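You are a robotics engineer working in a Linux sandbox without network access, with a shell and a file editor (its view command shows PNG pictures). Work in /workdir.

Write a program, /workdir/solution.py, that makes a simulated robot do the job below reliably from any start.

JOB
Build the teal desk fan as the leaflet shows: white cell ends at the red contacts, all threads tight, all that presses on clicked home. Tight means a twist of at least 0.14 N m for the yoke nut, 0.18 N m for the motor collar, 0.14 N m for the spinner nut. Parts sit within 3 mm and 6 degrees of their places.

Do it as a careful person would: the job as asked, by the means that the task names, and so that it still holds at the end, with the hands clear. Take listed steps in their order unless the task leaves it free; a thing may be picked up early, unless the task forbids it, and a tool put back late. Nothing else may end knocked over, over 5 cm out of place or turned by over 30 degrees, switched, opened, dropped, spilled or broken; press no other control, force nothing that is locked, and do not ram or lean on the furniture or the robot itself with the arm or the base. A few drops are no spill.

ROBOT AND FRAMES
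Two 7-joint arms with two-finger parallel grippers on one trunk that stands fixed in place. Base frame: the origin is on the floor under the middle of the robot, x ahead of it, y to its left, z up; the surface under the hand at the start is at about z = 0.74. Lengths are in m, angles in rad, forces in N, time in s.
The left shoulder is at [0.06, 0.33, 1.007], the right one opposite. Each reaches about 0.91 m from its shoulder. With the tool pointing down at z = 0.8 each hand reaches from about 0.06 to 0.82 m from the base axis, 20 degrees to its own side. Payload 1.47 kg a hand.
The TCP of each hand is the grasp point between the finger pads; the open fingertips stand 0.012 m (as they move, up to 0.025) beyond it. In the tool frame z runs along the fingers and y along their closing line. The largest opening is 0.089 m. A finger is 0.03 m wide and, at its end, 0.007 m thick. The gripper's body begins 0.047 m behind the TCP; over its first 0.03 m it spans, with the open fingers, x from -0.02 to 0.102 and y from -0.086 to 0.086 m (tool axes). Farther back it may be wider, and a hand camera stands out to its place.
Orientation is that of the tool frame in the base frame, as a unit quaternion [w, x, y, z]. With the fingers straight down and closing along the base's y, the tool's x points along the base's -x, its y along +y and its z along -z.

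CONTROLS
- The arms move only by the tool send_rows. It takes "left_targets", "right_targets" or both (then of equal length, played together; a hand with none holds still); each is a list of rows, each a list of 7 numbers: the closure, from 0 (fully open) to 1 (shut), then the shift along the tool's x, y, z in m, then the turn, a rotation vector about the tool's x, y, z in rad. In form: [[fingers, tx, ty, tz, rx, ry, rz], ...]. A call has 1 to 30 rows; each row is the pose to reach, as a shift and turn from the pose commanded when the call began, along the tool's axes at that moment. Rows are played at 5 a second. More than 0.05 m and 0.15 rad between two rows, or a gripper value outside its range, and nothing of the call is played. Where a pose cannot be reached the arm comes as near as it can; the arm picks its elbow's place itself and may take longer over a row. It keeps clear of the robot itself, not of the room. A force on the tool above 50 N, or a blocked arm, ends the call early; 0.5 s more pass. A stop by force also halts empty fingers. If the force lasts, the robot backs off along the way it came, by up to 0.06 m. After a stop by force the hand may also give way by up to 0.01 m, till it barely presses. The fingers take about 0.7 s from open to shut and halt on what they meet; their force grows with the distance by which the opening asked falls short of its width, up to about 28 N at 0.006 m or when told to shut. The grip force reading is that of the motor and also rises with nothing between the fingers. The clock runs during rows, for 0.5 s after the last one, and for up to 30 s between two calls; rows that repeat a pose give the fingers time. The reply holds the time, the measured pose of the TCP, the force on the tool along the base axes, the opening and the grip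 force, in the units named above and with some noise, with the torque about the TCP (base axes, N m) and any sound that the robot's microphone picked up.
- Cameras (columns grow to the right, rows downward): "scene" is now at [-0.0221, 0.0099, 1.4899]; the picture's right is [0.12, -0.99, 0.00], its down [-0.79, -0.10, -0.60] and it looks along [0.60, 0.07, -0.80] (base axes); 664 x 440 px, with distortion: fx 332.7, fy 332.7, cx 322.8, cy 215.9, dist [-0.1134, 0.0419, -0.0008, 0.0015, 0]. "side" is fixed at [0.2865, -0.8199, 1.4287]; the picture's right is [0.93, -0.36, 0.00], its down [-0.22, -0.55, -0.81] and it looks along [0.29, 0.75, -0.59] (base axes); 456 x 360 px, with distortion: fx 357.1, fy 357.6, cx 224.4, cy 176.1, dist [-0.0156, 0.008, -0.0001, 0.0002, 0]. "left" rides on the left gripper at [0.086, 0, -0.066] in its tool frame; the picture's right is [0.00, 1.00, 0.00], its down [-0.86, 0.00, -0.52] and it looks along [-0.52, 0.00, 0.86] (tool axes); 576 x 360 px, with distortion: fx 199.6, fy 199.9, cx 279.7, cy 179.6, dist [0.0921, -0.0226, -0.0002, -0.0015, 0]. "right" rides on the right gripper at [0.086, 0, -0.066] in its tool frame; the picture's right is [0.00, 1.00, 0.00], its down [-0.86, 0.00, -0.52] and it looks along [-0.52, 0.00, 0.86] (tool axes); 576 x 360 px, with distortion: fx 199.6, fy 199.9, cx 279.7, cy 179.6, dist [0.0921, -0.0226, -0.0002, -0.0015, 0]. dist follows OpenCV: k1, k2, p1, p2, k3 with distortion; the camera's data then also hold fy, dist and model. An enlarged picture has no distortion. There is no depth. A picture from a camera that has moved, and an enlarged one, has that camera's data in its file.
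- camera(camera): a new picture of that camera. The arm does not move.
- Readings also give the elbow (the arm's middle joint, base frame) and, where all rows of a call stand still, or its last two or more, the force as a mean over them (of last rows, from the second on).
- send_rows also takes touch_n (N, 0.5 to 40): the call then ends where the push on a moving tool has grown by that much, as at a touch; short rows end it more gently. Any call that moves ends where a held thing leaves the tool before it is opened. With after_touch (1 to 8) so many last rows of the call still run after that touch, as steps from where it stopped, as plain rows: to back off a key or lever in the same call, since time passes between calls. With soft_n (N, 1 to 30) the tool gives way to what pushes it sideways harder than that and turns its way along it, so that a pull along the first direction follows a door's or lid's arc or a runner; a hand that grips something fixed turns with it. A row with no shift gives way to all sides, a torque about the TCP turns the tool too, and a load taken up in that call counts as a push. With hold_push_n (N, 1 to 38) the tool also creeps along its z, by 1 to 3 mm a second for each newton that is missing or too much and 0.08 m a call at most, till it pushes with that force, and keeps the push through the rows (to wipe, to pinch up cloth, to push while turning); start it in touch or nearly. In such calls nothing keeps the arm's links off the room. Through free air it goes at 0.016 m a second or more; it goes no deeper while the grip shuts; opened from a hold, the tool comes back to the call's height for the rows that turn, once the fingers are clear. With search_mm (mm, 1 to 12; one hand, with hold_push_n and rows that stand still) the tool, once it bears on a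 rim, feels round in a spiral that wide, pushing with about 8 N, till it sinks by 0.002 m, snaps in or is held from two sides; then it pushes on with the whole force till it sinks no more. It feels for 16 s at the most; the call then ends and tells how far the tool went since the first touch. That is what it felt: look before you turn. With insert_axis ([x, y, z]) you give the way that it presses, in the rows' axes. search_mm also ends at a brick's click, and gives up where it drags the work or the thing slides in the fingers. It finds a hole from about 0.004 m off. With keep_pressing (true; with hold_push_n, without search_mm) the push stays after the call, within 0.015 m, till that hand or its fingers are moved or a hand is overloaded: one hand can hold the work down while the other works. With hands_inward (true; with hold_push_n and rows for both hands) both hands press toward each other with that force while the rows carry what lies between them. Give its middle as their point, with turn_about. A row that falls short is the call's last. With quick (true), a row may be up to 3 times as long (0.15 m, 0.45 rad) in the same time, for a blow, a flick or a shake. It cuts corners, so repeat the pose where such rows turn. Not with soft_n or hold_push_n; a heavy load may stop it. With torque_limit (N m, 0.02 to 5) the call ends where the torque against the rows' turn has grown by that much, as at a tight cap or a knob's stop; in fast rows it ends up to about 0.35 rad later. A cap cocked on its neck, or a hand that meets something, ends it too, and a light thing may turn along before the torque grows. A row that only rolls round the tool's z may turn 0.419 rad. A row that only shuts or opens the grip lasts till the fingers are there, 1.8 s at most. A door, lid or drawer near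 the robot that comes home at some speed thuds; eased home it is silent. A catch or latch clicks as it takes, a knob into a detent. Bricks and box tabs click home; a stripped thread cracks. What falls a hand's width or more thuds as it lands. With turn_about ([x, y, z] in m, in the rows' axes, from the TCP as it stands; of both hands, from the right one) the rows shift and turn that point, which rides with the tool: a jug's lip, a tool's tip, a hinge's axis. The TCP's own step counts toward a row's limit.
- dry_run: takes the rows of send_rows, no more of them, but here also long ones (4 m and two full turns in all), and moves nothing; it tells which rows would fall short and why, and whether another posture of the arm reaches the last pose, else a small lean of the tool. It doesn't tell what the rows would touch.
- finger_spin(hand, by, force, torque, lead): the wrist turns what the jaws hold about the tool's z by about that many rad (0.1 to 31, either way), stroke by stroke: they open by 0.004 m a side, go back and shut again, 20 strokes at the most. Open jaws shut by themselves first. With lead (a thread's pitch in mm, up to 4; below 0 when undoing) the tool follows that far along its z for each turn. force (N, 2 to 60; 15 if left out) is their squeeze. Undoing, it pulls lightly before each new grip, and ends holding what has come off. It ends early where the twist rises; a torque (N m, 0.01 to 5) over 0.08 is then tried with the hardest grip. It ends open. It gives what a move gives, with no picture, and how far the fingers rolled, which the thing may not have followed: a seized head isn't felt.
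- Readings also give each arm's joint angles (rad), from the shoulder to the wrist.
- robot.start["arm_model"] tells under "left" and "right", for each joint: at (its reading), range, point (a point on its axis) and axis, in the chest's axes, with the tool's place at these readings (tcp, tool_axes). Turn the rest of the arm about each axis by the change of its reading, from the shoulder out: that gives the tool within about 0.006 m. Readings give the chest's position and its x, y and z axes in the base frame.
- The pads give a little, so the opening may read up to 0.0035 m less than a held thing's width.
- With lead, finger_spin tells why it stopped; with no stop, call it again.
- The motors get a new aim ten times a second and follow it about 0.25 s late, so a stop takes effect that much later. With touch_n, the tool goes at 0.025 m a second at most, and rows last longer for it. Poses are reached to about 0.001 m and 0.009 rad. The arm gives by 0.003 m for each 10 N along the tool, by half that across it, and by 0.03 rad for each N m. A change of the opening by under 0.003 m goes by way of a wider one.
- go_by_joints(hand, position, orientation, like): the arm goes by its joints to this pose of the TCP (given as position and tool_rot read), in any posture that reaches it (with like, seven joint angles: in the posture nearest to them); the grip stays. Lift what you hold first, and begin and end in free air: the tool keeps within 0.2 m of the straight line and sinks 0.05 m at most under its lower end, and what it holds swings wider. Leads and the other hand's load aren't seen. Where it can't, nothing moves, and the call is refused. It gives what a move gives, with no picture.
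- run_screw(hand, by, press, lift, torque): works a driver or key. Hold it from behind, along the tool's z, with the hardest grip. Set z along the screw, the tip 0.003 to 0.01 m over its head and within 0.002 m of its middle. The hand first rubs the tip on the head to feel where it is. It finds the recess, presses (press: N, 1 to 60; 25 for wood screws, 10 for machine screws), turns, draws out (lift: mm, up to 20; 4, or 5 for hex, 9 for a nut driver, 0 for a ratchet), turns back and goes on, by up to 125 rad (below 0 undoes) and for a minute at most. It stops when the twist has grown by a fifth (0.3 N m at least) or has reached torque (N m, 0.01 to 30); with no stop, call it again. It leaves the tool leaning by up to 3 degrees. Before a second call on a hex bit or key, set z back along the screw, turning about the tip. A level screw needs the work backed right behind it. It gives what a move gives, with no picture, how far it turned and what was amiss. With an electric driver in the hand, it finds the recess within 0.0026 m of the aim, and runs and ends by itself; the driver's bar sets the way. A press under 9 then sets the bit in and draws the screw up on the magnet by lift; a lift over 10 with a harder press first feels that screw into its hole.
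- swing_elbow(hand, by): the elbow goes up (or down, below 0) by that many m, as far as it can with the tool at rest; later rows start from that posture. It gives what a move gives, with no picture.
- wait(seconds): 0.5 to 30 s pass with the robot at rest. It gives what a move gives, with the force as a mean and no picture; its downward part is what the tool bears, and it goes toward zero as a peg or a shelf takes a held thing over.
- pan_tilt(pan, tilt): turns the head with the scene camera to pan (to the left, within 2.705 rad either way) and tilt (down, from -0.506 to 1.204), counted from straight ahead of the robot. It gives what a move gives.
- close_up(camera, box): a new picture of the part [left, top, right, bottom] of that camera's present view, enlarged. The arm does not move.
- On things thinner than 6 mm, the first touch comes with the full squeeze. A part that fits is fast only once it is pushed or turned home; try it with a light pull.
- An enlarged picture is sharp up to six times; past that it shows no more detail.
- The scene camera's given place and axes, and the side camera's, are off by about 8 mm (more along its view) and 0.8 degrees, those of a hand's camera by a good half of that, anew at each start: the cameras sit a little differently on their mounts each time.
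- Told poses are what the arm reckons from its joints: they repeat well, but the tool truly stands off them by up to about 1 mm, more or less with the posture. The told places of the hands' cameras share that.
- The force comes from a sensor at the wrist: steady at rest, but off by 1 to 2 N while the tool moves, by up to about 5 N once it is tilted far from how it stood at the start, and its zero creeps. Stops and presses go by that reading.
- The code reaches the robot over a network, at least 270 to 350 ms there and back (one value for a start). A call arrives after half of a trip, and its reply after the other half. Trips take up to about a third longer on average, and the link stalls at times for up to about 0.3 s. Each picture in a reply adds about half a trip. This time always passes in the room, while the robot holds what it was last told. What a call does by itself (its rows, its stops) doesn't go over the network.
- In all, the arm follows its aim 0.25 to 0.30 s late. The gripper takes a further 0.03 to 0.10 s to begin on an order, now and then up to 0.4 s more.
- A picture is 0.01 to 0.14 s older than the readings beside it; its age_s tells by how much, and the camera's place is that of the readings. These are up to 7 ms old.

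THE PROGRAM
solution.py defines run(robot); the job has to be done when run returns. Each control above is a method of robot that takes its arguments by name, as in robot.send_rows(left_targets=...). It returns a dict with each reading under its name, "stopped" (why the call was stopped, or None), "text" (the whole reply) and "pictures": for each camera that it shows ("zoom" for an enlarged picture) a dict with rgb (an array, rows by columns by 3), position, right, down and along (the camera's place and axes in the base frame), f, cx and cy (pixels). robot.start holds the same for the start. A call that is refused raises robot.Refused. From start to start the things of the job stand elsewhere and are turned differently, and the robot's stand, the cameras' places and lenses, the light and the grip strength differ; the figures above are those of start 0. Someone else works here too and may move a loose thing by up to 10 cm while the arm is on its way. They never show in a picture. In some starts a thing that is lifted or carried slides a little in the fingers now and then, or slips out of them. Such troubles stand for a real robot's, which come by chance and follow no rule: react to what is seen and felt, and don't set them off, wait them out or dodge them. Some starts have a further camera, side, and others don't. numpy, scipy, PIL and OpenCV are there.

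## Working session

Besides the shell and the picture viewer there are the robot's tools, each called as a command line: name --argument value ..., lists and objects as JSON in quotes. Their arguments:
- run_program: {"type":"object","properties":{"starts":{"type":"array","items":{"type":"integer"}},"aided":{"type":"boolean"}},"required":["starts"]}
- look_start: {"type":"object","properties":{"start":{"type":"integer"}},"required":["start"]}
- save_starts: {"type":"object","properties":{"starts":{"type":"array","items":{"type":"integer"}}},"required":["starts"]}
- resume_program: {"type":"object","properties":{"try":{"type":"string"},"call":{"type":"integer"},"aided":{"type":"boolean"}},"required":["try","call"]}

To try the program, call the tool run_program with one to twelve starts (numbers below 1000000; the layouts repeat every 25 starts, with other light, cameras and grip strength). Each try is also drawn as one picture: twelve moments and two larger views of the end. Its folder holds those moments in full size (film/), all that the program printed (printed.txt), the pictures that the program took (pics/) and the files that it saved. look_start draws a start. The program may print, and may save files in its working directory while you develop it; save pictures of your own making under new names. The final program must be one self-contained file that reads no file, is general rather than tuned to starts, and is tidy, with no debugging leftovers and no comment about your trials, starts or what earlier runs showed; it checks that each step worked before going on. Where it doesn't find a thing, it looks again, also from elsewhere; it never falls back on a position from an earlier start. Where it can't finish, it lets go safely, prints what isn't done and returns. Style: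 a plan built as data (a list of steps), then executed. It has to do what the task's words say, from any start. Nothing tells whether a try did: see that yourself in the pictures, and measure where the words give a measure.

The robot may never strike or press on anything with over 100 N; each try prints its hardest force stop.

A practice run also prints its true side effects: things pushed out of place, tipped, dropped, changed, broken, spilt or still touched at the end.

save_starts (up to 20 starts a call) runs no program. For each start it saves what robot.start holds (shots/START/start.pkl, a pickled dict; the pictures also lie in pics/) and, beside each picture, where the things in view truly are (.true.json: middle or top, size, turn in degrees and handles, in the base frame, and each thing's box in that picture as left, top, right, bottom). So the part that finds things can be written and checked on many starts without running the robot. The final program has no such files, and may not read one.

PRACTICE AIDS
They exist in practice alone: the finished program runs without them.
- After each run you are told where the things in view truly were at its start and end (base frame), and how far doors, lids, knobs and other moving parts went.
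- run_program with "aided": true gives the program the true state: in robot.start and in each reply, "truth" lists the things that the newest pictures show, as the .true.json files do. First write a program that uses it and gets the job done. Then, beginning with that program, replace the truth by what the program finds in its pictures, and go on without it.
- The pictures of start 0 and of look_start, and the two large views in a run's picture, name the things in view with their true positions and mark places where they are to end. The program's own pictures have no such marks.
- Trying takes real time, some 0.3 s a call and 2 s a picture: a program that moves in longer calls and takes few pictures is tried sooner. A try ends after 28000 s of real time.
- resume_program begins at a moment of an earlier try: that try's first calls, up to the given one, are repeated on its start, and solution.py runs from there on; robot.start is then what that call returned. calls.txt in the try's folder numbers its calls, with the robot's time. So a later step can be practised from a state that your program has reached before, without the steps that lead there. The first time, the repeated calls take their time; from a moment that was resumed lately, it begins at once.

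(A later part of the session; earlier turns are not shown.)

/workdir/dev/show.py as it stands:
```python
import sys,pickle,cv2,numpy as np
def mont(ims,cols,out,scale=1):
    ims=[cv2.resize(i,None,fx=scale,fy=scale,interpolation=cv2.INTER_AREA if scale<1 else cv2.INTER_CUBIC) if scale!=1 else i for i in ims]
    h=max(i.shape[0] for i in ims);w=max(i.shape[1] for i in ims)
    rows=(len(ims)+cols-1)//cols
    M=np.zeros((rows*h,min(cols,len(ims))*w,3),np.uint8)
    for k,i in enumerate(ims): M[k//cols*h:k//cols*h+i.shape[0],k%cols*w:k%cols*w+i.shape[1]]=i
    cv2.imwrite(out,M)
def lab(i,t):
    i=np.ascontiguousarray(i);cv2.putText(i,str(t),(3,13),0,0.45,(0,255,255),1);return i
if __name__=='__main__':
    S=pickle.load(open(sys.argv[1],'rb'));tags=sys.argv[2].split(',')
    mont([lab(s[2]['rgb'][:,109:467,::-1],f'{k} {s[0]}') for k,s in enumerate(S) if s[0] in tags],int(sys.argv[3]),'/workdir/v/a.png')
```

```bash
cd /workdir/src; cat handler.py
```

```text
# --------------------------------------------------------------------------
# Handling: getting about, picking up, setting down
# --------------------------------------------------------------------------

SIDES = (0.0, 0.9, -0.9)


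class Handler:
    def __init__(self, robot):
        self.world = World()
        self.eyes = Eyes(robot, self.world)
        self.arms = [Arm(robot, "left"), Arm(robot, "right")]
        self.site = np.array([0.41, 0.0, TABLE_Z])
        self.failed = []

    # Getting about

    @staticmethod
    def lifted(arm, T, level):
        """The pose raised to a level, and drawn in or straightened as far as the arm needs."""
        T = raised(T, max(0.0, level - T[2, 3]))
        inward, upright = (arm.shoulder - T[:3, 3]) * (1, 1, 0), rotvec(inv(T) @ tool_down(0, 0, 0, heading_of(T)))
        ways = (way for k in range(20) for way in (shifted(T, inward * 0.02 * k), T @ pose(rotvec=upright * 0.05 * k)))
        return next((way for way in ways if arm.solve(way) is not None), None)

    def passable(self, arm, start, end, need):
        """Whether the way by the joints from start to end keeps clear of everything."""
        load, but = ((arm.held.shape, arm.hold), [arm.held]) if arm.held else (None, [])
        first, last = (self.world.room(arm, arm.links(q)[0], arm.gap, but, load, q) for q in (start, end))
        count = int(max(np.abs(end - start)[:6].max() / 0.035, abs(end[6] - start[6]) / 0.15)) + 2
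        for q in np.linspace(start, end, count + 1)[1:-1]:
            for thing, distance in self.world.room(arm, arm.links(q)[0], arm.gap, but, load, q).items():
                if distance < max(0, min(need, first.get(thing, FAR) - 1.5 * MM, last.get(thing, FAR) - 1.5 * MM)):
                    return False
        return True

    def route(self, arm, goal, need):
        """Stops on a clear way to a goal that lie above its ends, as low as will do."""
        for level in (0, 0.83, 0.86, 0.89, 0.92, 0.95, 0.98, 1.02, 1.06, 1.12, 1.2):
            up, over = (self.lifted(arm, T, level) if level > T[2, 3] + 0.01 else None for T in (arm.pose, goal))
            for stops in ([over], [up], [up, over]) if level else ([],):
                if any(T is None or self.room_now(arm, T) < need for T in stops):
                    continue
                joints = [arm.joints] + [arm.solve(T) for T in stops + [goal]]
                if all(self.passable(arm, a, b, need) for a, b in zip(joints, joints[1:])):
                    return stops + [goal]
        return None

    def way_out(self, arm, start, joints, need=8 * MM):
        """Stops, found by steps at random, that lead from start to where the arm can swing to its rest."""
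        chance, ways, rest = np.random.default_rng(0), [([], start, joints)], arm.solve(arm.rest)
        if self.passable(arm, joints, rest, need):
            return []
        for _ in range(300):
            way, T, joints = ways[int(len(ways) * chance.random() ** 2)]
            size = chance.uniform(0.02, 0.12)
            stop = shifted(backed(T, size * chance.random()), size * (UP + chance.normal(size=3)) / 2)
            stop = stop @ pose(rotvec=1.5 * size * chance.normal(size=3))
            there = arm.solve(stop)
            if self.room_now(arm, stop) > max(0, min(need, self.room_now(arm, T))) and self.passable(arm, joints, there, need):
                if self.passable(arm, there, rest, need):
                    return way + [stop]
                ways.append((way + [stop], stop, there))
        if start is arm.pose:
            arm.follow(raised(arm.aim, 0.04), touch_n=10)
        raise Trouble(f"the {arm.side} arm has no clear way")

    def room_now(self, arm, T, gap=None):
        load, but = ((arm.held.shape, arm.hold), [arm.held]) if arm.held else (None, [])
        return self.world.least_room(arm, T, gap or arm.gap, but, load)

    def draw_clear(self, arm):
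        """Lifts a hand straight up from between things."""
        heights = np.arange(0, 0.14, 0.015)
        height = next((h for h in heights if self.room_now(arm, raised(arm.aim, h)) > 8 * MM), 0)
        if height:
            self.check(arm, arm.follow(raised(arm.aim, height)))

    def open_up(self, arm):
        """Opens an empty hand fully if there is room."""
        if not arm.held and arm.closure and self.room_now(arm, arm.pose, OPEN) > 8 * MM:
            arm.follow(OPEN)

    def travel(self, arm, goal):
        """Brings a hand to a pose in free air by a clear way, with the other arm out of its way."""
        for other in self.arms:
            if other is not arm and goal is not arm.rest:
                self.park(other)
        if arm.solve(goal) is None:
            raise Trouble(f"the {arm.side} arm cannot reach its next place")
        self.draw_clear(arm)
        stops = self.route(arm, goal, 0.02) or self.route(arm, goal, 0.008)
        if not stops:
            stops = self.way_out(arm, arm.pose, arm.joints) + [arm.rest]
            stops += [] if goal is arm.rest else self.way_out(arm, goal, arm.solve(goal))[::-1] + [goal]
        for T in stops:
            self.check(arm, arm.swing(T))
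        self.open_up(arm)

    def park(self, arm):
        if norm(arm.pose[:3, 3] - arm.rest[:3, 3]) > 0.02:
            self.travel(arm, arm.rest)

    def park_both(self):
        for arm in self.arms:
            self.park(arm)

    @staticmethod
    def check_hold(arm, reply):
        """Raises Trouble if the part has left the hand."""
        if arm.held and (arm.gap < arm.width - 4.5 * MM or "left the tool" in str(reply["stopped"])):
            part, arm.held = arm.held, None
            part.lose(arm.pose[:3, 3])
            raise Trouble(f"the {part.name} has slipped out of the fingers")

    def check(self, arm, reply):
        """Raises Trouble if the part has left the hand or a move was cut short."""
        self.check_hold(arm, reply)
        if reply["stopped"]:
            raise Trouble(f"the {arm.side} arm was stopped: {reply['stopped']}")

    # The hand cameras

    def calibrate(self, arm, part):
        pictures = []
        self.park(next(other for other in self.arms if other is not arm))
        toward = math.atan2(*(part.middle - arm.shoulder)[1::-1])
        for roll, ahead, aside in ((-2.4, 0.05, 0.0), (-0.8, 0.02, 0.05), (0.8, 0.07, -0.05), (2.4, 0.03, 0.0)):
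            T = tool_down(*part.middle[:2], TABLE_Z + 0.14, toward + roll * arm.sign) @ pose((ahead - 0.05, aside, 0))
            views = (self.lifted(arm, T, TABLE_Z + height) for height in (0.14, 0.17, 0.2))
            T = next((T for T in views if T is not None and self.world.least_room(arm, T, OPEN) > 0.015), None)
            if T is not None:
                self.travel(arm, T)
                pictures.append(arm.photo(bounds(part.shape, part.pose, part.doubt + 0.015)))
        self.eyes.calibrate(arm, part, pictures)
        self.eyes.glance(arm.photo(), self.world.seen_from_afar())

    # Picking up

    def reachable(self, parts, grasps):
        """Those of grasps(arm, part) that an arm can reach, whatever stands in their way, unless they failed twice."""
        for arm, part in itertools.product(self.arms, parts):
            for grasp in grasps(arm, part) if arm.sign * part.middle[1] > -0.14 and arm.calibrated else ():
                joints = arm.solve(grasp.tool)
                lookout = None if joints is None else arm.solve(grasp.lookout)
                if lookout is not None and abs(joints[6] - lookout[6]) < 1 and grasp.width + grasp.slack < OPEN:
                    grasp.cost += 0.1 * joints[6] ** 2 + 0.3 * abs(joints[4]) + 5 * max(0, 0.8 - joints[3])
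                    failures = sum(grasp.resemblance(other) for other in self.failed)
                    grasp.cost += 2 * norm(grasp.tool[:2, 3] - arm.shoulder[:2]) + 4 * failures
                    if failures < 2:
                        yield grasp

    def hindrances(self, grasp):
        """What is in the way of a grasp; sets how far the fingers open for it, and adds the cost of a tight fit."""
        arm, part, movable = grasp.arm, grasp.part, set(self.world.loose()) - {grasp.part}
        for spare, need, cost in ((8, 2, 0.0), (4, 2, 0.5), (2.2, 2, 1.5), (1.5, -0.5, 6.0)):
            grasp.gap, least = min(OPEN, grasp.width + grasp.slack + 2 * spare * MM), {}
            stops = [(backed(grasp.tool, back), grasp.gap) for back in (0, 0.025, 0.05)]
            for stop in stops + [(grasp.lookout, OPEN), (raised(grasp.tool, 0.02), grasp.width, [part])]:
                for thing, distance in self.world.room(arm, *stop).items():
                    if thing in self.world.kit(part):
                        distance += thing.doubt + 2 * MM
                    if thing or distance < 2 * MM:
                        least[thing] = min(least.get(thing, FAR), distance if thing else -FAR)
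                blocking = {thing for thing, distance in least.items() if distance < need * MM}
                if not blocking <= movable:
                    break
            if not blocking:
                grasp.cost += cost + 1.5 * ramp(min([FAR] + [least[thing] for thing in least if thing is not part]), 0.015, 0)
                break
        return blocking

    def best_grasp(self, grasps):
        best = None
        for grasp in sorted(grasps, key=lambda grasp: grasp.cost):
            if best and grasp.cost >= best.cost:
                break
            if not self.hindrances(grasp) and (not best or grasp.cost < best.cost):
                best = grasp
        return best

    def look_at(self, arm, part):
        """Measures a loose part from where the hand is."""
        picture = arm.photo(bounds(part.shape, part.pose, part.doubt + 0.035))
        if not part.fallen:
            radius = 1.5 * part.doubt + 8 * MM
            sight = self.eyes.spot(part, picture, radius)
            if (part.unsure or sight.score < LIKELY) and not part.aslant:
                sight = self.eyes.spot(part, picture, radius + 8 * MM, any_way=True)
            if sight.score < LIKELY and sight.agreement * sight.share < 0.65:
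                part.dismiss()
                raise Trouble(f"the {part.name} is not where it was seen")
            self.eyes.settle(part, sight.pose)
            part.aslant = part.shape is CELL and self.world.on_rack(part.pose)
        self.eyes.glance(picture, self.world.seen_from_afar())
        if part.aslant:
            here = arm.aim
            aside = max((here @ pose((0, 0.05 * k, -0.01)) for k in BOTH), key=lambda T: self.world.least_room(arm, T, OPEN))
            self.check(arm, arm.follow(aside))
            sight = self.eyes.triangulate(part, [picture, arm.photo(bounds(part.shape, part.pose, 0.02))])
            self.check(arm, arm.follow(here))
            part.pose, part.doubt = sight.pose, 0.0
            if part.fallen and not convincing(sight, 4):
                part.dismiss()
                raise Trouble(f"the {part.name} does not lie as it seemed to")

    def pick(self, options):
        """Picks a part up by the best of the grasps that options() gives, as seen from close by."""
        grasp = self.best_grasp(options())
        for _ in range(4):
            if grasp is None:
                return None
            arm, part, lookout = grasp.arm, grasp.part, grasp.lookout
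            self.failed.append(grasp)
            self.travel(arm, lookout)
            self.look_at(arm, part)
            self.failed.pop()
            grasps = list(options())
            for other in grasps:
                turn = norm(rotvec(inv(lookout) @ other.tool))
                other.near = other.arm is arm and other.part is part and turn < 0.5 and norm((other.lookout - lookout)[:3, 3]) < 0.04
                other.cost += turn if other.near else 3
            grasp = self.best_grasp(grasps)
            if grasp and grasp.near:
                self.failed.append(grasp)
                self.take(grasp)
                self.failed.pop()
                self.check(arm, arm.follow(raised(arm.aim, 0.025)))
                return arm
        return None

    def last_look(self, grasp):
        """Draws back and raises Trouble unless the part lies between the fingers as it is thought to."""
        arm, part = grasp.arm, grasp.part
        picture = arm.photo(bounds(part.shape, part.pose, 0.015))
        view = self.eyes.among_others(part, picture)
        sight = fit(part.shape, [view], part.pose, on_level(part.shape, 2 * MM, 0.02, part.pose), 2 * MM)
        trace("last look", part.name, sight.agreement, sight.share, sight.values * 1000, sight, view, part.shape)
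        same = sight.agreement > 0.3
        if part.unsure and not part.aslant:
            other = self.eyes.spot(part, picture, 0.01, any_way=True)
            alike = other.pose[:3, 2] @ part.pose[:3, 2]
            if other.score > LIKELY and (abs(alike) if part.shape is WEIGHT else alike) < 0.9:
                part.pose, same = other.pose, False
        if not same:
            arm.follow(grasp.lookout, OPEN)
            part.doubt = 0.03
            raise Trouble(f"the {part.name} is no longer under the hand as it seemed to be")

    def take(self, grasp):
        """Brings the fingers down round a part and shuts them."""
        arm, part = grasp.arm, grasp.part
        stopped = arm.follow(grasp.gap, backed(grasp.tool, grasp.depth + 8 * MM), touch_n=7)["stopped"]
        if not stopped:
            self.last_look(grasp)
            stopped = arm.follow(grasp.tool, touch_n=7)["stopped"] or arm.follow(0.0)["stopped"]
        trace("shut", part.name, arm.gap * 1000, grasp.width * 1000, arm.force, stopped)
        if stopped or not -4 * MM < arm.gap - grasp.width < grasp.slack + 1.5 * MM:
            arm.follow(grasp.gap, grasp.lookout, OPEN)
            part.doubt, part.unsure = 0.01, True
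            raise Trouble(f"the fingers did not get the {part.name}")
        arm.held, arm.hold, arm.width = part, inv(arm.pose) @ grasp.tool @ grasp.hold, grasp.width
        arm.hold[1, 3], arm.early = grasp.hold[1, 3], 0.0
        part.unsure, part.aslant, part.fallen = part.fallen or toppled(part.pose), False, False
        part.cones = part.mistaken = ()

    def feel(self, arm):
        """Looks how the part sits in the fingers: as it was taken, unless it has clearly slid, turned or swung."""
        part, shape = arm.held, arm.held.shape
        picture = arm.photo(bounds(shape, arm.pose @ arm.hold, 12 * MM))
        T, pads = arm.pose @ arm.hold, arm.pose @ pose((0, 0, fingertip(arm.width) - 5 * MM))
        spin, upright = 0.004 * bool(shape.period), flat(*pads[:3, 3], heading_of(pads))
        sights = [(0.0, fit(shape, [picture], T, (2 * MM, 0.6 * MM, 0.3 * MM, 0.001, 0.003, spin), 2 * MM, pads))]
        for lower in (raised(T, -slide * MM) for slide in SLIDES.get(shape, [2.5])):
            sights += [(0.12, fit_widely(shape, picture, lower, (0.3 * MM, 0.6 * MM, 2.5 * MM, 0.001, 0.003, spin), upright)),
                       (0.33, fit_widely(shape, picture, lower, (2 * MM, 0.6 * MM, 2 * MM, 0.002, 0.08, 2 * spin), pads))]
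        if shape in HELD_BY_A_ROUND:
            sights.append((0.18, fit_widely(shape, picture, T, (2 * MM, 0.6 * MM, 2 * MM, 0.002, 0.003, 0.05), pads)))
        ratings = [(sight.agreement > AGREED) * (sight.agreement - handicap) for handicap, sight in sights]
        sight = sights[np.argmax(ratings)][1]
        trace("held", part.name, {0.0: "firm", 0.12: "SUNK", 0.33: "SWUNG", 0.18: "TURNED"}[sights[np.argmax(ratings)][0]], *(one.agreement for _, one in sights),
              twist(inv(pads) @ sight.pose @ inv(T) @ pads) * 1000, sight, picture, shape)
        if sight.agreement > AGREED:
            arm.hold = inv(arm.pose) @ sight.pose
        if shape is DRUM:
            picture.screen(DRUM, sight.pose)
            spokes = fit_widely(SPOKES, picture, sight.pose, on_level(SPOKES, 0.3 * MM, 0.04), sight.pose)
            trace("spokes", spokes.agreement, math.degrees(spokes.values[5]))
            arm.hold = arm.hold @ flat(yaw=spokes.values[5] * (spokes.agreement > AGREED))

    # Finding what is lost

    def two_views(self, centre, radius, side):
        """Two pictures of a place, from above and a hand's width apart; none if no hand can get there."""
        for arm in sorted((arm for arm in self.arms if arm.calibrated), key=lambda arm: norm(arm.shoulder - centre)):
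            toward = math.atan2(*(centre - arm.shoulder)[1::-1])
            for turn, height, lean in itertools.product((side, 0), radius + np.array([0.14, 0.18, 0.22, 0.28]), (0.45, 0.65, 0.9)):
                T = tool_down(*centre, toward + turn, lean)
                T = shifted(T, -T[:3, :3] @ (arm.mount[:3, 3] + arm.mount[:3, 2] * height))
                first, second = (T @ pose((0, 0.045 * k, 0)) for k in BOTH)
                room = min(self.world.least_room(arm, at, OPEN) for at in (first, T, second))
                if room > 0.015 and self.route(arm, first, 0.008):
                    region = np.vstack([grid(centre + UP * rise, radius + 0.02, radius / 3) for rise in (0, 0.05)])
                    self.travel(arm, first)
                    picture = arm.photo(region)
                    self.check(arm, arm.follow(second))
                    return [picture, arm.photo(region)]
        return []

    def leads(self, part):
        """Where a lost part may be, the likeliest first: each a centre, a radius, a side to look from and a cone."""
        shape, floor = part.shape, self.world.places(0.01, 0.2)
        large = [other.middle for other in self.world.standing([self.world.leaflet]) if other.shape.radius > 0.065]
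        near = max(large, key=lambda middle: middle[2], default=self.site) if part.last_seen is None else part.last_seen
        everywhere = np.vstack([floor + UP * shape.middle[2], self.world.nooks(shape, floor, 0.01)])
        changed = [(cone.within(everywhere), cone) for cone in part.cones]
        changed = sorted((item for item in changed if len(item[0])), key=lambda item: norm((item[0].mean(0) - near)[:2]))
        self.park_both()
        side, seen = SIDES[part.searches % len(SIDES)], []
        sights = self.eyes.candidates(part, self.eyes.overview(), self.world.places(1.5 * coarseness(shape)))[:3]
        trace("candidates", part.name, [(round(sight.score, 2), apply(sight.pose, shape.middle)) for sight in sights])
        sights = [(sight.score, (apply(sight.pose, shape.middle), 0.03 + shape.radius, side, Cone())) for sight in sights]
        yield from (lead for value, lead in sights if value > 0.75)
        for each_side, (places, cone) in itertools.product(SIDES, changed):
            centre, radius = (places.min(0) + places.max(0)) / 2, max(norm(np.ptp(places[:, :2], axis=0)) / 2, shape.radius)
            if each_side == side or norm((centre - near)[:2]) < 0.25:
                yield centre, radius + 0.015, each_side, cone
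        yield from (lead for value, lead in sights if 0.5 < value <= 0.75)
        for places in ([near], large, self.world.places(0.17, 0.17) + (0.07, 0.07, 0)):
            for place in sorted(places, key=lambda place: norm(place - near)):
                if all(norm((place - other)[:2]) > 0.04 for other in seen):
                    seen.append(place)
                    yield np.r_[place[:2], TABLE_Z], 0.12, side, Cone()

    def find(self, part):
        """Looks for a lost part, from afar and then from close by."""
        if not any(arm.calibrated for arm in self.arms):
            return self.eyes.survey()
        for centre, radius, side, cone in self.leads(part):
            pictures = self.two_views(centre, min(radius, 0.16), side)
            trace("VIEWS", part.name, centre, radius, cone, pictures)
            if pictures:
                self.eyes.check_head(pictures)
                self.eyes.glance(pictures[0], [other for other in self.world.loose() if not other.fallen], 0.025)
                if any(look(part, pictures, centre, radius, cone) for look in (self.eyes.on_mat, self.eyes.on_things)):
                    return

    # Setting down

    def let_go(self, arm, T, spare=5 * MM):
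        """Opens the fingers a little and draws them off the part, which is left at T."""
        part, arm.held = arm.held, None
        part.pose, part.doubt, part.pixel = T, 0.0, None
        back = fingertip(arm.width) - apply(arm.hold, part.shape.corners)[:, 2].min() + 0.025
        self.check(arm, arm.follow(min(OPEN, max(arm.width, arm.gap) + 2 * spare), backed(arm.aim, back)))
        self.open_up(arm)

    @staticmethod
    def releasing(arm, T):
        """The tool pose from which the held part comes to rest at T.

        A leaning hand that cannot come low enough leans less, and the part tips the rest of the way by itself.
        """
        shape, upright, ways = arm.held.shape, -np.sign(lean_of(T @ inv(arm.hold))), []
        middle = apply(arm.hold, shape.middle)
        for tip in range(0, 25, 3):
            tool = T @ inv(arm.hold) @ pose(middle, (0, upright * math.radians(tip), 0)) @ pose(-middle)
            tool = raised(tool, lowest(shape, T) - lowest(shape, tool @ arm.hold))
            low = min(hand_corners(tool, gap)[:, 2].min() for gap in (arm.width, min(OPEN, arm.width + 0.01)))
            drop = max(0.0, TABLE_Z + MM - low)
            ways.append((drop + 0.02 * MM * tip ** 2, raised(tool, drop)))
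            if not drop:
                break
        return min(ways, key=lambda way: way[0])[1]

    def set_down(self, arm, T):
        """Sets what the hand holds on the bench at T. If it touches as early here as elsewhere, it only hangs low."""
        self.travel(arm, raised(self.releasing(arm, T), 0.025))
        self.feel(arm)
        tool = self.releasing(arm, T)
        if not arm.follow(raised(tool, 0.02), raised(tool, 5 * MM), touch_n=6)["stopped"]:
            arm.follow(raised(tool, -7 * MM), touch_n=3, step=3 * MM)
        trace("set down", (arm.pose - tool)[:3, 3] * 1000, arm.force)
        part, early = arm.held, (arm.pose - tool)[2, 3]
        if early > 4.5 * MM and abs(early - arm.early) > 2.5 * MM:
            arm.early = early
            self.world.taken.append(T[:3, 3])
            self.check(arm, arm.follow(raised(arm.aim, 0.04)))
            raise Trouble(f"something lies under the {part.name}")
        if early > 4.5 * MM:
            part.unsure = True
            self.world.taken.pop()
        self.let_go(arm, T)
        part.unsure |= toppled(T)
        part.doubt = 0.012 if part.unsure else 3 * MM

    def handy(self, part, T):
        """Whether a hand could take the part that is now held again from T, to fit it or to stand it up."""
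        part.pose, part.doubt = T, 5 * MM
        grasps = righting_grasps if toppled(T) else functools.partial(named_grasps, grips=FITTING_GRIPS[part.shape])
        return any(not self.hindrances(grasp) for grasp in self.reachable([part], grasps))

    def resting_place(self, arm, rest=None):
        """A free place on the bench for what the hand holds, lying like rest; if possible, one that is handy."""
        part = arm.held
        if rest is None:
            rest = arm.pose @ arm.hold
            rest = rest if toppled(rest) and part.shape is not CELL else np.eye(4)
        rest = grounded(part.shape, rest)
        places = self.world.places(0.02)
        reach = np.linalg.norm(places[:, :2] - arm.shoulder[:2], axis=1)
        radius = np.linalg.norm(apply(rest, part.shape.corners)[:, :2], axis=1).max()
        free = self.world.free_floor(places, [part]) - radius
        off_site = np.linalg.norm(places - self.site, axis=1) - radius
        cost = np.abs(reach - 0.5) + 4 * np.maximum(0, 0.07 - free) + 3 * np.maximum(0, 0.2 - off_site)
        cost += 0.3 * np.linalg.norm(places - arm.pose[:3, 3], axis=1) + np.maximum(0, -arm.sign * places[:, 1])
        cost += np.maximum(0, np.abs(places[:, 1]) - 0.35)
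        usable = (free > 0.02) & (reach > 0.26) & (reach < 0.72)
        good = usable & (off_site > 0.12) & (reach > 0.33) & (reach < 0.68)
        choices = [(place, some is good) for some in (good, usable) for place in places[some][np.argsort(cost[some])][:200:2]]
        heading = heading_of(rest @ inv(arm.hold))
        for place, choosy in choices:
            toward = math.atan2(*(place - arm.shoulder)[1::-1])
            for turn in (0, 0.5, -0.5, 1.2, -1.2, 2.0, -2.0, 2.7, -2.7):
                T = flat(*place, toward + turn - heading) @ rest
                tool = self.releasing(arm, T)
                rooms = (self.world.room(arm, at, OPEN, [part]) for at in (tool, raised(tool, 0.02), backed(tool, 0.06)))
                clear = all(distance > (0.015 if thing else 0) for room in rooms for thing, distance in room.items())
                if clear and (not choosy or self.handy(part, T)):
                    return T
        raise Trouble(f"there is no free place for the {part.name}")

    def stand_up(self, part):
        """Turns a toppled part back by a quarter turn, if a hand can get at it for that."""
        arm = self.pick(lambda: self.reachable([part], righting_grasps))
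        if arm:
            lean = max(RIGHTING_LEANS, key=lambda lean: abs(lean - lean_of(arm.pose)))
            rest = tool_down(0, 0, 0, 0, lean) @ arm.hold
            self.set_down(arm, self.resting_place(arm, rest if toppled(rest) else np.eye(4)))
        return arm

    def fetch(self, part, depth=0):
        """Brings a part that is too far off or hemmed in to a free place, after whatever is in the way."""
        def options(awkward=True):
            return self.reachable([part], functools.partial(fetching_grasps, awkward=awkward))

        arm = self.pick(functools.partial(options, awkward=False))
        if not arm:
            self.park_both()
            self.eyes.check_leaflet()
            arm = self.pick(options)
        if arm:
            return self.set_down(arm, self.resting_place(arm))
        loose = set(self.world.loose()) - {part}
        blocking = [things for things in map(self.hindrances, sorted(options(), key=lambda grasp: grasp.cost)) if things <= loose]
        if not blocking or depth > 1:
            if part.fallen or part.unsure:
                part.dismiss()
            self.failed.clear()
            raise Trouble(f"the {part.name} cannot be reached")
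        for other in min(blocking, key=len):
            self.fetch(other, depth + 1)
```

```bash
cd /workdir/src; cat /tmp/t4.py; grep -n "def hollowness" -A28 detect.py; grep -n "def end_for_end" -A14 detect.py; grep -n "def polish" -A14 detect.py; grep -n "TOPPLED" *.py; grep -n "clicked" -B2 -A6 arm.py; grep -n "sounds" arm.py; grep -n "def rests" -A14 *.py; grep -n "def toppled" -A5 *.py
```

```text
import sys
A=sys.argv[1:]
sys.argv=['x']
sys.path.insert(0,'/workdir/dev')
from ck import *
import ck
cases=[f'040_start161/fits/{n}.pkl' for n in (120,122,125,127,129,132,134,138,140,142,144,146,149,151,153,156,158,160,163,165,167,169,172,174,176,113,115)]+[f'040_start162/fits/{n:03d}.pkl' for n in (97,111,113)]
def ways(shape,T,eye,tip):
    long=T[:3,1]; yaw=math.atan2(-long[0],long[1]); c=apply(T,shape.middle)
    if (flat(yaw=yaw)[:3,0]@(eye-c))<0: yaw+=math.pi
    return [flat(c[0],c[1],TABLE_Z,yaw)@grounded(shape,pose(rotvec=(0,math.radians(a),0))) for a in (0,tip,-tip,180)]
for tip in [float(a) for a in A]:
  print('tip',tip,': upright | top toward camera | hollow toward camera | upside down')
  for c in cases:
    p,d=loadfit(c); out=[]
    for T in ways(CLIP,d['pose'],p.camera[:3,3],tip):
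        s=polish(CLIP,p,T); s2=fit_widely(CLIP,p,s.pose,(MM,MM,0.3*MM,0.001,0.001,0.02)); s2.score=score(CLIP,p,s2)
        out.append(f'{s.score:.2f} {s.agreement:.2f} {s2.agreement:.2f} {hollowness(CLIP,p,s2.pose):+.2f}')
    print(c[9:12],c[-7:-4],f'{p.grain(d["pose"][:3,3])*1000:.2f}',f'{tilt_of(d["pose"]):.1f}',' | '.join(out))
193:def hollowness(shape, picture, T):
194-    """How much the picture speaks for (above 0) or against the underside that it would show of the shape at T."""
195-    ray = picture.camera[:3, 3] - T[:3, 3]
196-    if shape not in UNDERSIDES or T[:3, 2] @ ray > -0.3 * norm(ray):
197-        return 0.0
198-    *rings, height = UNDERSIDES[shape]
199-    colours = (sample(picture.smooth, picture.project(apply(T, np.c_[ring, np.full(len(ring), height)] * MM))[None]) for ring in rings)
200-    inner, outer = (np.percentile(colour[0], 15, axis=0) + 5 for colour in colours)
201-    return 1.5 * (0.8 - np.clip(min(inner / outer), 0.55, 1))
202-
203-
204-def end_for_end(shape, T, eye):
205-    """The pose on the bench that looks like T, but with the ends changed round."""
206-    centre = shape.solids[0].corners.mean(0) if shape is NUT else shape.middle
207-    T, ray = T @ pose(centre, (math.pi, 0, 0)) @ pose(-centre), eye - apply(T, centre)
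208-    return shifted(T, ray / ray[2] * (TABLE_Z - lowest(shape, T)))
209-
210-
211-def promising(shape, picture, places, rest=np.eye(4)):
212-    """Those places at which the picture shows some edges and enough of the shape's main colour."""
213-    grain = picture.grain(places.mean(0))
214-    shrink = shrinkage(coarseness(shape), grain)
215-    maps = clues(picture, shrink)
216-    width = 1 + 2 * int(0.8 * shape.radius / grain / shrink)
217-    pixels = picture.project(places + apply(rest, shape.middle))
218-    worth = picture.shows(pixels)
219-    names = {solid.colour for solid in shape.solids} if picture.cluttered else {shape.solids[shape is BOARD].colour}
220-    colour = maps[[name in names for name in COLOURS] + [False] * SLANTS].max(0)
221-    for layer in (np.float32(colour) / FULL, (np.float32(maps[len(COLOURS):].max(0)) / FULL) ** 3):
204:def end_for_end(shape, T, eye):
205-    """The pose on the bench that looks like T, but with the ends changed round."""
206-    centre = shape.solids[0].corners.mean(0) if shape is NUT else shape.middle
207-    T, ray = T @ pose(centre, (math.pi, 0, 0)) @ pose(-centre), eye - apply(T, centre)
208-    return shifted(T, ray / ray[2] * (TABLE_Z - lowest(shape, T)))
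209-
210-
211-def promising(shape, picture, places, rest=np.eye(4)):
212-    """Those places at which the picture shows some edges and enough of the shape's main colour."""
213-    grain = picture.grain(places.mean(0))
214-    shrink = shrinkage(coarseness(shape), grain)
215-    maps = clues(picture, shrink)
216-    width = 1 + 2 * int(0.8 * shape.radius / grain / shrink)
217-    pixels = picture.project(places + apply(rest, shape.middle))
218-    worth = picture.shows(pixels)
169:def polish(shape, picture, T):
170-    """Fits a pose that a search has given, and scores it."""
171-    tolerance, spread = coarseness(shape), on_level(shape, T=T)
172-    if picture.grain(T[:3, 3]) < tolerance / 2:
173-        tolerance = max(tolerance / 2.5, 0.7 * MM)
174-        turns = np.linspace(-3, 3, 7) * 1.5 * tolerance / shape.radius if spread[5] else [0.0]
175-        middle = apply(T, shape.middle)
176-        T = search(shape, picture, grid(middle, 4 * tolerance, tolerance), shifted(T, -middle), turns, 1, tolerance)[0]
177-    result = fit(shape, [picture], T, spread, 2.5 * tolerance)
178-    if shape is DRUM and tilt_of(T) < 0.1:
179-        poses = search(shape.key, picture, result.pose[None, :3, 3], keep=5, tolerance=tolerance)
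180-        turned = [fit(shape.key, [picture], T, on_level(shape, 0.5 * MM), 2 * tolerance) for T in poses]
181-        T = max(turned, key=lambda other: other.agreement).pose
182-        result = fit(shape, [picture], T, spread, tolerance)
183-    result.score = score(shape, picture, result)
detect.py:240:    for tilt in np.arange(0, math.pi if shape in TOPPLED else 0.7, 0.3):
eyes.py:211:        if (180, 0) in TOPPLED.get(shape, ()) and (any_way or toppled(sight.pose)):
grips.py:153:    if toppled(part.pose) or awkward and part.fallen and part.shape in TOPPLED:
parts.py:128:TOPPLED = {
parts.py:149:    return [np.eye(4)] + [grounded(shape, pose(rotvec=np.radians([*tip, 0]))) for tip in TOPPLED.get(shape, ())]
136-
137-    @property
138:    def clicked(self):
139-        return self.sounds[-1:] == ["snap"]
140-
141-    @property
142-    def eased(self):
143-        """The aim that takes the push off the tool."""
144-        return raised(self.aim, (self.pose - self.aim)[2, 3])
114:        self.mount, self.rise, self.sounds = np.eye(4), 0.0, []
125:        self.free_force, self.free_torque, self.sounds = self.force, self.torque, []
139:        return self.sounds[-1:] == ["snap"]
194:                self.sounds += re.findall("snap|pop|crack", line)
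parts.py:147:def rests(shape):
parts.py-148-    """The ways in which a shape may come to rest, the upright one first."""
parts.py-149-    return [np.eye(4)] + [grounded(shape, pose(rotvec=np.radians([*tip, 0]))) for tip in TOPPLED.get(shape, ())]
geom.py:67:def toppled(T):
geom.py-68-    return tilt_of(T) > 0.6
geom.py-69-
geom.py-70-
geom.py-71-def wrap(angle, period=2 * math.pi):
geom.py-72-    return (angle + period / 2) % period - period / 2
--
grips.py:111:def toppled_grasps(arm, part, leans, skews=(0,)):
grips.py-112-    """Grasps whose closing line is the axis about which the part has fallen over, or askew to that (degrees)."""
grips.py-113-    top, shape = part.pose[:3, 2], part.shape
grips.py-114-    if shape.period:
grips.py-115-        lines = [line * k for line in part.pose[:3, :2].T for k in BOTH if abs(line[2]) < 0.72]
grips.py-116-    elif abs(top[2]) < 0.9:
```

```bash
cd /workdir/src; sed -n 105,157p grips.py; sed -n 100,149p parts.py; grep -n "^CLIP" -A6 parts.py; sed -n 183,192p detect.py; cd /workdir; python /tmp/t4.py 90
```

```text
        for turn in grip.turns:
            tool, hold = grip.tool(turn + skew, lean), inv(grip.tool(turn, lean))
            for T in likenesses(part.shape, part.pose):
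                yield Grasp(arm, part, T @ tool, hold, grip.width * MM, grip.cost + max(2 * lean, -4 * lean) + abs(skew) / 10, slack)


def toppled_grasps(arm, part, leans, skews=(0,)):
    """Grasps whose closing line is the axis about which the part has fallen over, or askew to that (degrees)."""
    top, shape = part.pose[:3, 2], part.shape
    if shape.period:
        lines = [line * k for line in part.pose[:3, :2].T for k in BOTH if abs(line[2]) < 0.72]
    elif abs(top[2]) < 0.9:
        lines = [np.cross(top, UP) / norm(top[:2]) * k for k in BOTH]
    else:
        lines = [T[:3, 0] for T in likenesses(shape, part.pose)]
    handles = [shape.solids[k] for k in HANDLES.get(shape, (0,))]
    for solid, line, lean, skew in itertools.product(handles, lines, leans, skews):
        slant = pose(rotvec=(0 if skew else math.asin(line[2]), 0, 0))
        frame = flat(yaw=math.atan2(-line[0], line[1]) + math.radians(skew)) @ slant
        whole = apply(inv(frame) @ part.pose, shape.corners)
        corners = whole if skew else apply(inv(frame) @ part.pose, solid.corners)
        (x, y, z), (_, span, height) = (corners.min(0) + corners.max(0)) / 2, np.ptp(corners, axis=0)
        width = min(span, *np.ptp(solid.corners, axis=0)) if skew else span
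        floor, shallow = whole[:, 2].min(), [(7 - height / 2 / MM, 2.5)] * (part.fallen and bool(shape.period))
        for depth, cost in [(12, 0.0), (3, 1.0)] + shallow:
            grip = Grip(width / MM, max(2.5, (z - floor) / MM - depth))
            tool = frame @ flat(x, y, floor) @ grip.tool(0, lean)
            cost += abs(lean) + abs(line[2]) + 2 * bool(skew) + 2 * (width < 7 * MM)
            if not skew or solid is handles[0]:
                yield Grasp(arm, part, tool, inv(tool) @ part.pose, width, cost, span - width)


def righting_grasps(arm, part):
    """Grasps with which a toppled part can be turned back by a quarter turn."""
    for grasp in toppled_grasps(arm, part, RIGHTING_LEANS) if toppled(part.pose) else ():
        grasp.cost += 2 * (lean_of(grasp.tool) < 0)
        if grasp.tool[:3, 2] @ part.pose[:3, 2] < 0 or part.pose[2, 2] < -0.8:
            yield grasp
        elif part.shape is WEIGHT:
            yield replace(grasp, hold=grasp.hold @ pose(2 * WEIGHT.middle, (0, math.pi, 0)))


def fetching_grasps(arm, part, awkward):
    """Grasps by which a part can be moved. The awkward ones are askew, or near an edge of the fingers."""
    grasps = []
    if not toppled(part.pose):
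        skews = (0,) if not awkward else SKEWS if part.shape.period else (0, -7, 7)
        grasps += named_grasps(arm, part, FETCHING_GRIPS[part.shape], LEANS, skews)
    if toppled(part.pose) or awkward and part.fallen and part.shape in TOPPLED:
        grasps += toppled_grasps(arm, part, LEANS, (0, 90, -25, 25, -55, 55) if awkward else (0,))
    shifts = [pose((11 * MM * k, 0, 0)) for k in BOTH if awkward]
    return grasps + [replace(grasp, tool=grasp.tool @ shift, hold=inv(shift) @ grasp.hold, cost=grasp.cost + 1)
                     for grasp in grasps if abs(lean_of(grasp.tool)) < 0.01 for shift in shifts]

RACK_FLOOR = 6.2 * MM
RACK = Shape(
    180,
    Solid(oblong(71.5, 63.3), 0, 6.2, "dark", side=0.5, foot=0.5),
    *(Solid(oblong(6, 3, 26 * k, y), 6.2, 15, "dark", **FAINT) for k in BOTH for y in (-28, -6, 6, 28)))

LEAFLET = Shape(360, Solid(oblong(305, 510, 152.5), -3, 0, "light", side=0, foot=0,
                           frame=pose(rotvec=(0, -math.radians(55), 0))))

BENCH = Shape(180, Solid(oblong(845, 1222), -1, 0, "mat", side=0, foot=0))


def likenesses(shape, T):
    """The poses in which a shape looks as it does at T."""
    step = shape.period or math.radians(15)
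    return [T @ flat(yaw=k * step) for k in range(round(2 * math.pi / step))]


def lowest(shape, T):
    return apply(T, shape.corners)[:, 2].min()


def grounded(shape, T):
    """How a shape that is turned like T rests over the origin of a level surface."""
    return shifted(T, -np.r_[apply(T, shape.middle)[:2], lowest(shape, T)])


TOPPLED = {
    WEIGHT: [(0, 90)],
    BOARD: [(108, 0)],
    KNOB: [(90, 0), (180, 0)],
    YOKE: [(90, 0)],
    NUT: [(90, 0), (180, 0)],
    CLIP: [(0, 90), (90, 0), (180, 0)],
    MOTOR: [(0, 90), (90, 0), (0, 104), (108, 0)],
    COLLAR: [(90, 0), (180, 0)],
    SPINNER: [(90, 0), (180, 0)],
    CAP: [(90, 0), (180, 0)],
}


# Two rings on a part's underside, and their height (mm). Only on that side is the inner one much the darker.
UNDERSIDES = {KNOB: (disc(4), disc(13), 0), SPINNER: (disc(4), disc(13), 0), NUT: (disc(14), disc(25), 4),
              COLLAR: (disc(35), disc(42.5), 0), CLIP: (disc(1) * (7, 24), disc(1) * (11, 30), 0)}


def rests(shape):
    """The ways in which a shape may come to rest, the upright one first."""
    return [np.eye(4)] + [grounded(shape, pose(rotvec=np.radians([*tip, 0]))) for tip in TOPPLED.get(shape, ())]
70:CLIP = Shape(180, Solid(oblong(12.8, 31), 0, 5.8, "dark", top=0.6, side=0.6, foot=1.0),
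71-             Solid(oblong(11.45, 30.3), 5.8, 14, "dark", side=0.6, foot=0))
72-
73-MOTOR = Shape(
74-    180,
75-    Solid(disc(28.1, flats=22), 0, 21.7, "light", mirror=True, side=0.3, foot=0.2, fillet=0.2),
76-    Solid(disc(11.9), 21.7, 27, "orange", side=0.7, foot=0.7),
    result.score = score(shape, picture, result)
    return result


def score(shape, picture, result):
    tolerance = max(coarseness(shape) / 2.5, 0.7 * MM, picture.grain(result.pose[:3, 3]))
    marks = likeness(shape, picture, result.pose, np.zeros((1, 3)), tolerance)[0]
    return float(merit(np.r_[(marks[0] + result.agreement * result.share ** 0.5) / 2, marks[1:]]))


tip 90.0 : upright | top toward camera | hollow toward camera | upside down
161 120 0.33 1.6 0.70 0.34 0.46 +0.00 | 0.84 0.80 0.80 +0.00 | 0.73 0.53 0.54 -0.18 | 0.79 0.45 0.45 -0.30
161 122 0.16 1.6 0.77 0.49 0.50 +0.00 | 0.86 0.76 0.76 +0.00 | 0.66 0.30 0.45 +0.00 | 0.90 0.71 0.74 -0.30
161 125 0.43 1.6 0.82 0.56 0.56 +0.00 | 0.94 0.87 0.88 +0.00 | 0.85 0.69 0.69 -0.30 | 0.87 0.66 0.66 -0.30
161 127 0.34 1.6 0.78 0.56 0.58 +0.00 | 0.93 0.85 0.88 +0.00 | 0.87 0.72 0.73 -0.30 | 0.75 0.47 0.47 -0.30
161 129 0.17 1.6 0.78 0.48 0.53 +0.00 | 0.96 0.88 0.91 +0.00 | 0.94 0.78 0.79 -0.30 | 0.80 0.55 0.65 -0.05
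161 132 0.46 0.0 0.81 0.55 0.54 +0.00 | 0.84 0.62 0.62 +0.00 | 0.89 0.69 0.69 +0.38 | 0.83 0.51 0.52 -0.30
161 134 0.17 1.6 0.77 0.35 0.45 +0.00 | 0.86 0.62 0.63 +0.00 | 0.92 0.79 0.79 +0.31 | 0.87 0.60 0.63 -0.26
161 138 0.37 1.6 0.66 0.42 0.43 +0.00 | 0.86 0.75 0.75 +0.00 | 0.79 0.56 0.56 +0.00 | 0.76 0.39 0.46 -0.30
161 140 0.33 0.0 0.82 0.40 0.40 +0.00 | 0.73 0.37 0.56 +0.00 | 0.90 0.71 0.71 +0.00 | 0.95 0.85 0.85 -0.30
161 142 0.14 1.6 0.77 0.43 0.54 +0.00 | 0.77 0.42 0.65 +0.00 | 0.93 0.83 0.83 +0.00 | 0.92 0.75 0.75 -0.30
161 144 0.70 1.6 0.75 0.44 0.46 +0.00 | 0.88 0.78 0.78 +0.00 | 0.84 0.74 0.75 -0.30 | 0.87 0.68 0.68 -0.30
161 146 0.16 1.6 0.79 0.56 0.56 +0.00 | 0.91 0.81 0.81 +0.00 | 0.71 0.30 0.64 +0.00 | 0.88 0.64 0.64 -0.30
161 149 0.43 1.6 0.84 0.57 0.57 +0.00 | 0.94 0.87 0.87 +0.00 | 0.87 0.71 0.71 -0.30 | 0.87 0.68 0.68 -0.25
161 151 0.34 1.6 0.78 0.59 0.59 +0.00 | 0.94 0.84 0.84 +0.00 | 0.89 0.71 0.73 -0.30 | 0.76 0.49 0.50 -0.30
161 153 0.17 1.6 0.78 0.46 0.54 +0.00 | 0.97 0.89 0.92 +0.00 | 0.94 0.78 0.80 -0.30 | 0.74 0.33 0.68 -0.07
161 156 0.42 1.6 0.82 0.58 0.58 +0.00 | 0.84 0.65 0.65 +0.00 | 0.91 0.75 0.75 +0.38 | 0.84 0.54 0.53 -0.28
161 158 0.32 1.6 0.69 0.36 0.40 +0.00 | 0.84 0.59 0.59 +0.00 | 0.77 0.50 0.52 -0.30 | 0.79 0.44 0.45 -0.30
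161 160 0.16 1.6 0.79 0.48 0.49 +0.00 | 0.90 0.75 0.75 +0.00 | 0.74 0.34 0.44 +0.00 | 0.86 0.61 0.62 -0.30
161 163 0.43 0.0 0.83 0.53 0.53 +0.00 | 0.91 0.84 0.84 +0.00 | 0.88 0.70 0.70 -0.29 | 0.89 0.67 0.67 -0.30
161 165 0.18 1.6 0.81 0.57 0.58 +0.00 | 0.95 0.91 0.91 +0.00 | 0.83 0.54 0.55 -0.17 | 0.80 0.51 0.52 -0.30
161 167 0.70 1.6 0.81 0.69 0.69 +0.00 | 0.91 0.86 0.86 +0.00 | 0.83 0.75 0.75 -0.30 | 0.80 0.64 0.64 -0.28
161 169 0.17 1.6 0.77 0.45 0.54 +0.00 | 0.97 0.88 0.91 +0.00 | 0.94 0.78 0.80 -0.30 | 0.80 0.54 0.67 -0.14
161 172 0.37 3.1 0.90 0.76 0.76 +0.00 | 0.84 0.64 0.67 +0.00 | 0.80 0.66 0.66 -0.21 | 0.90 0.78 0.79 +0.37
161 174 0.30 3.1 0.79 0.50 0.59 +0.00 | 0.76 0.50 0.52 +0.00 | 0.74 0.59 0.60 -0.29 | 0.85 0.71 0.72 +0.38
161 176 0.15 3.1 0.81 0.49 0.48 +0.00 | 0.74 0.39 0.52 +0.00 | 0.68 0.35 0.35 +0.00 | 0.85 0.58 0.62 +0.38
161 113 0.35 0.0 0.91 0.78 0.78 +0.00 | 0.71 0.41 0.41 +0.00 | 0.68 0.30 0.38 -0.27 | 0.84 0.55 0.56 -0.30
161 115 0.18 0.0 0.89 0.82 0.82 +0.00 | 0.70 0.38 0.39 +0.00 | 0.69 0.41 0.43 -0.22 | 0.80 0.52 0.53 -0.30
162 097 0.38 0.0 0.73 0.92 0.92 +0.00 | 0.54 0.49 0.49 +0.00 | 0.54 0.51 0.52 -0.22 | 0.65 0.53 0.54 -0.30
162 111 0.45 0.0 0.68 0.55 0.59 +0.00 | 0.63 0.61 0.62 +0.00 | 0.69 0.94 0.94 +0.05 | 0.71 0.68 0.68 -0.30
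162 113 0.18 0.0 0.68 0.44 0.50 +0.00 | 0.67 0.49 0.59 +0.00 | 0.74 0.90 0.90 -0.02 | 0.75 0.63 0.69 -0.30
```

```bash
cd /workdir; ls; ls tries/040_start161 2>/dev/null | head -20; grep -n "def loadfit" -A22 dev/ck.py
```

```text
dev
pics
runs
shots
solution.py
src
src_0148
src_0320
src_0515
src_0815
src_0910
src_1005
src_1210
src_1335
start0
v
14:def loadfit(path):
15-    d=pickle.load(open('/workdir/runs/'+path,'rb'))
16-    t=d['told']
17-    p=Picture(dict(rgb=d['rgb'],position=t[:3,3],right=t[:3,0],down=t[:3,1],along=t[:3,2],f=d['f'],cx=d['centre'][0],cy=d['centre'][1]),inv(t)@d['camera'],d['cast'])
18-    for n,T in d['screens']:
19-        if n: p.screen(globals()[n],T)
20-        else: p.screen(fingers_shape(round(min(d['arms'],key=lambda a:norm(a[0][:3,3]-T[:3,3]))[1],3)),T)
21-    return p,d
22-def draw(im,pic,shape,T,col=(0,255,255),k=1,off=(0,0)):
23-    ev=EdgeView(shape,pic,inv(pic.camera)@T)
24-    for p in pic.project(apply(T,ev.points)):
25-        q=((p-off+0.5)*k-0.5)*16; cv2.circle(im,(int(q[0]),int(q[1])),10,col,-1,cv2.LINE_AA,4)
```

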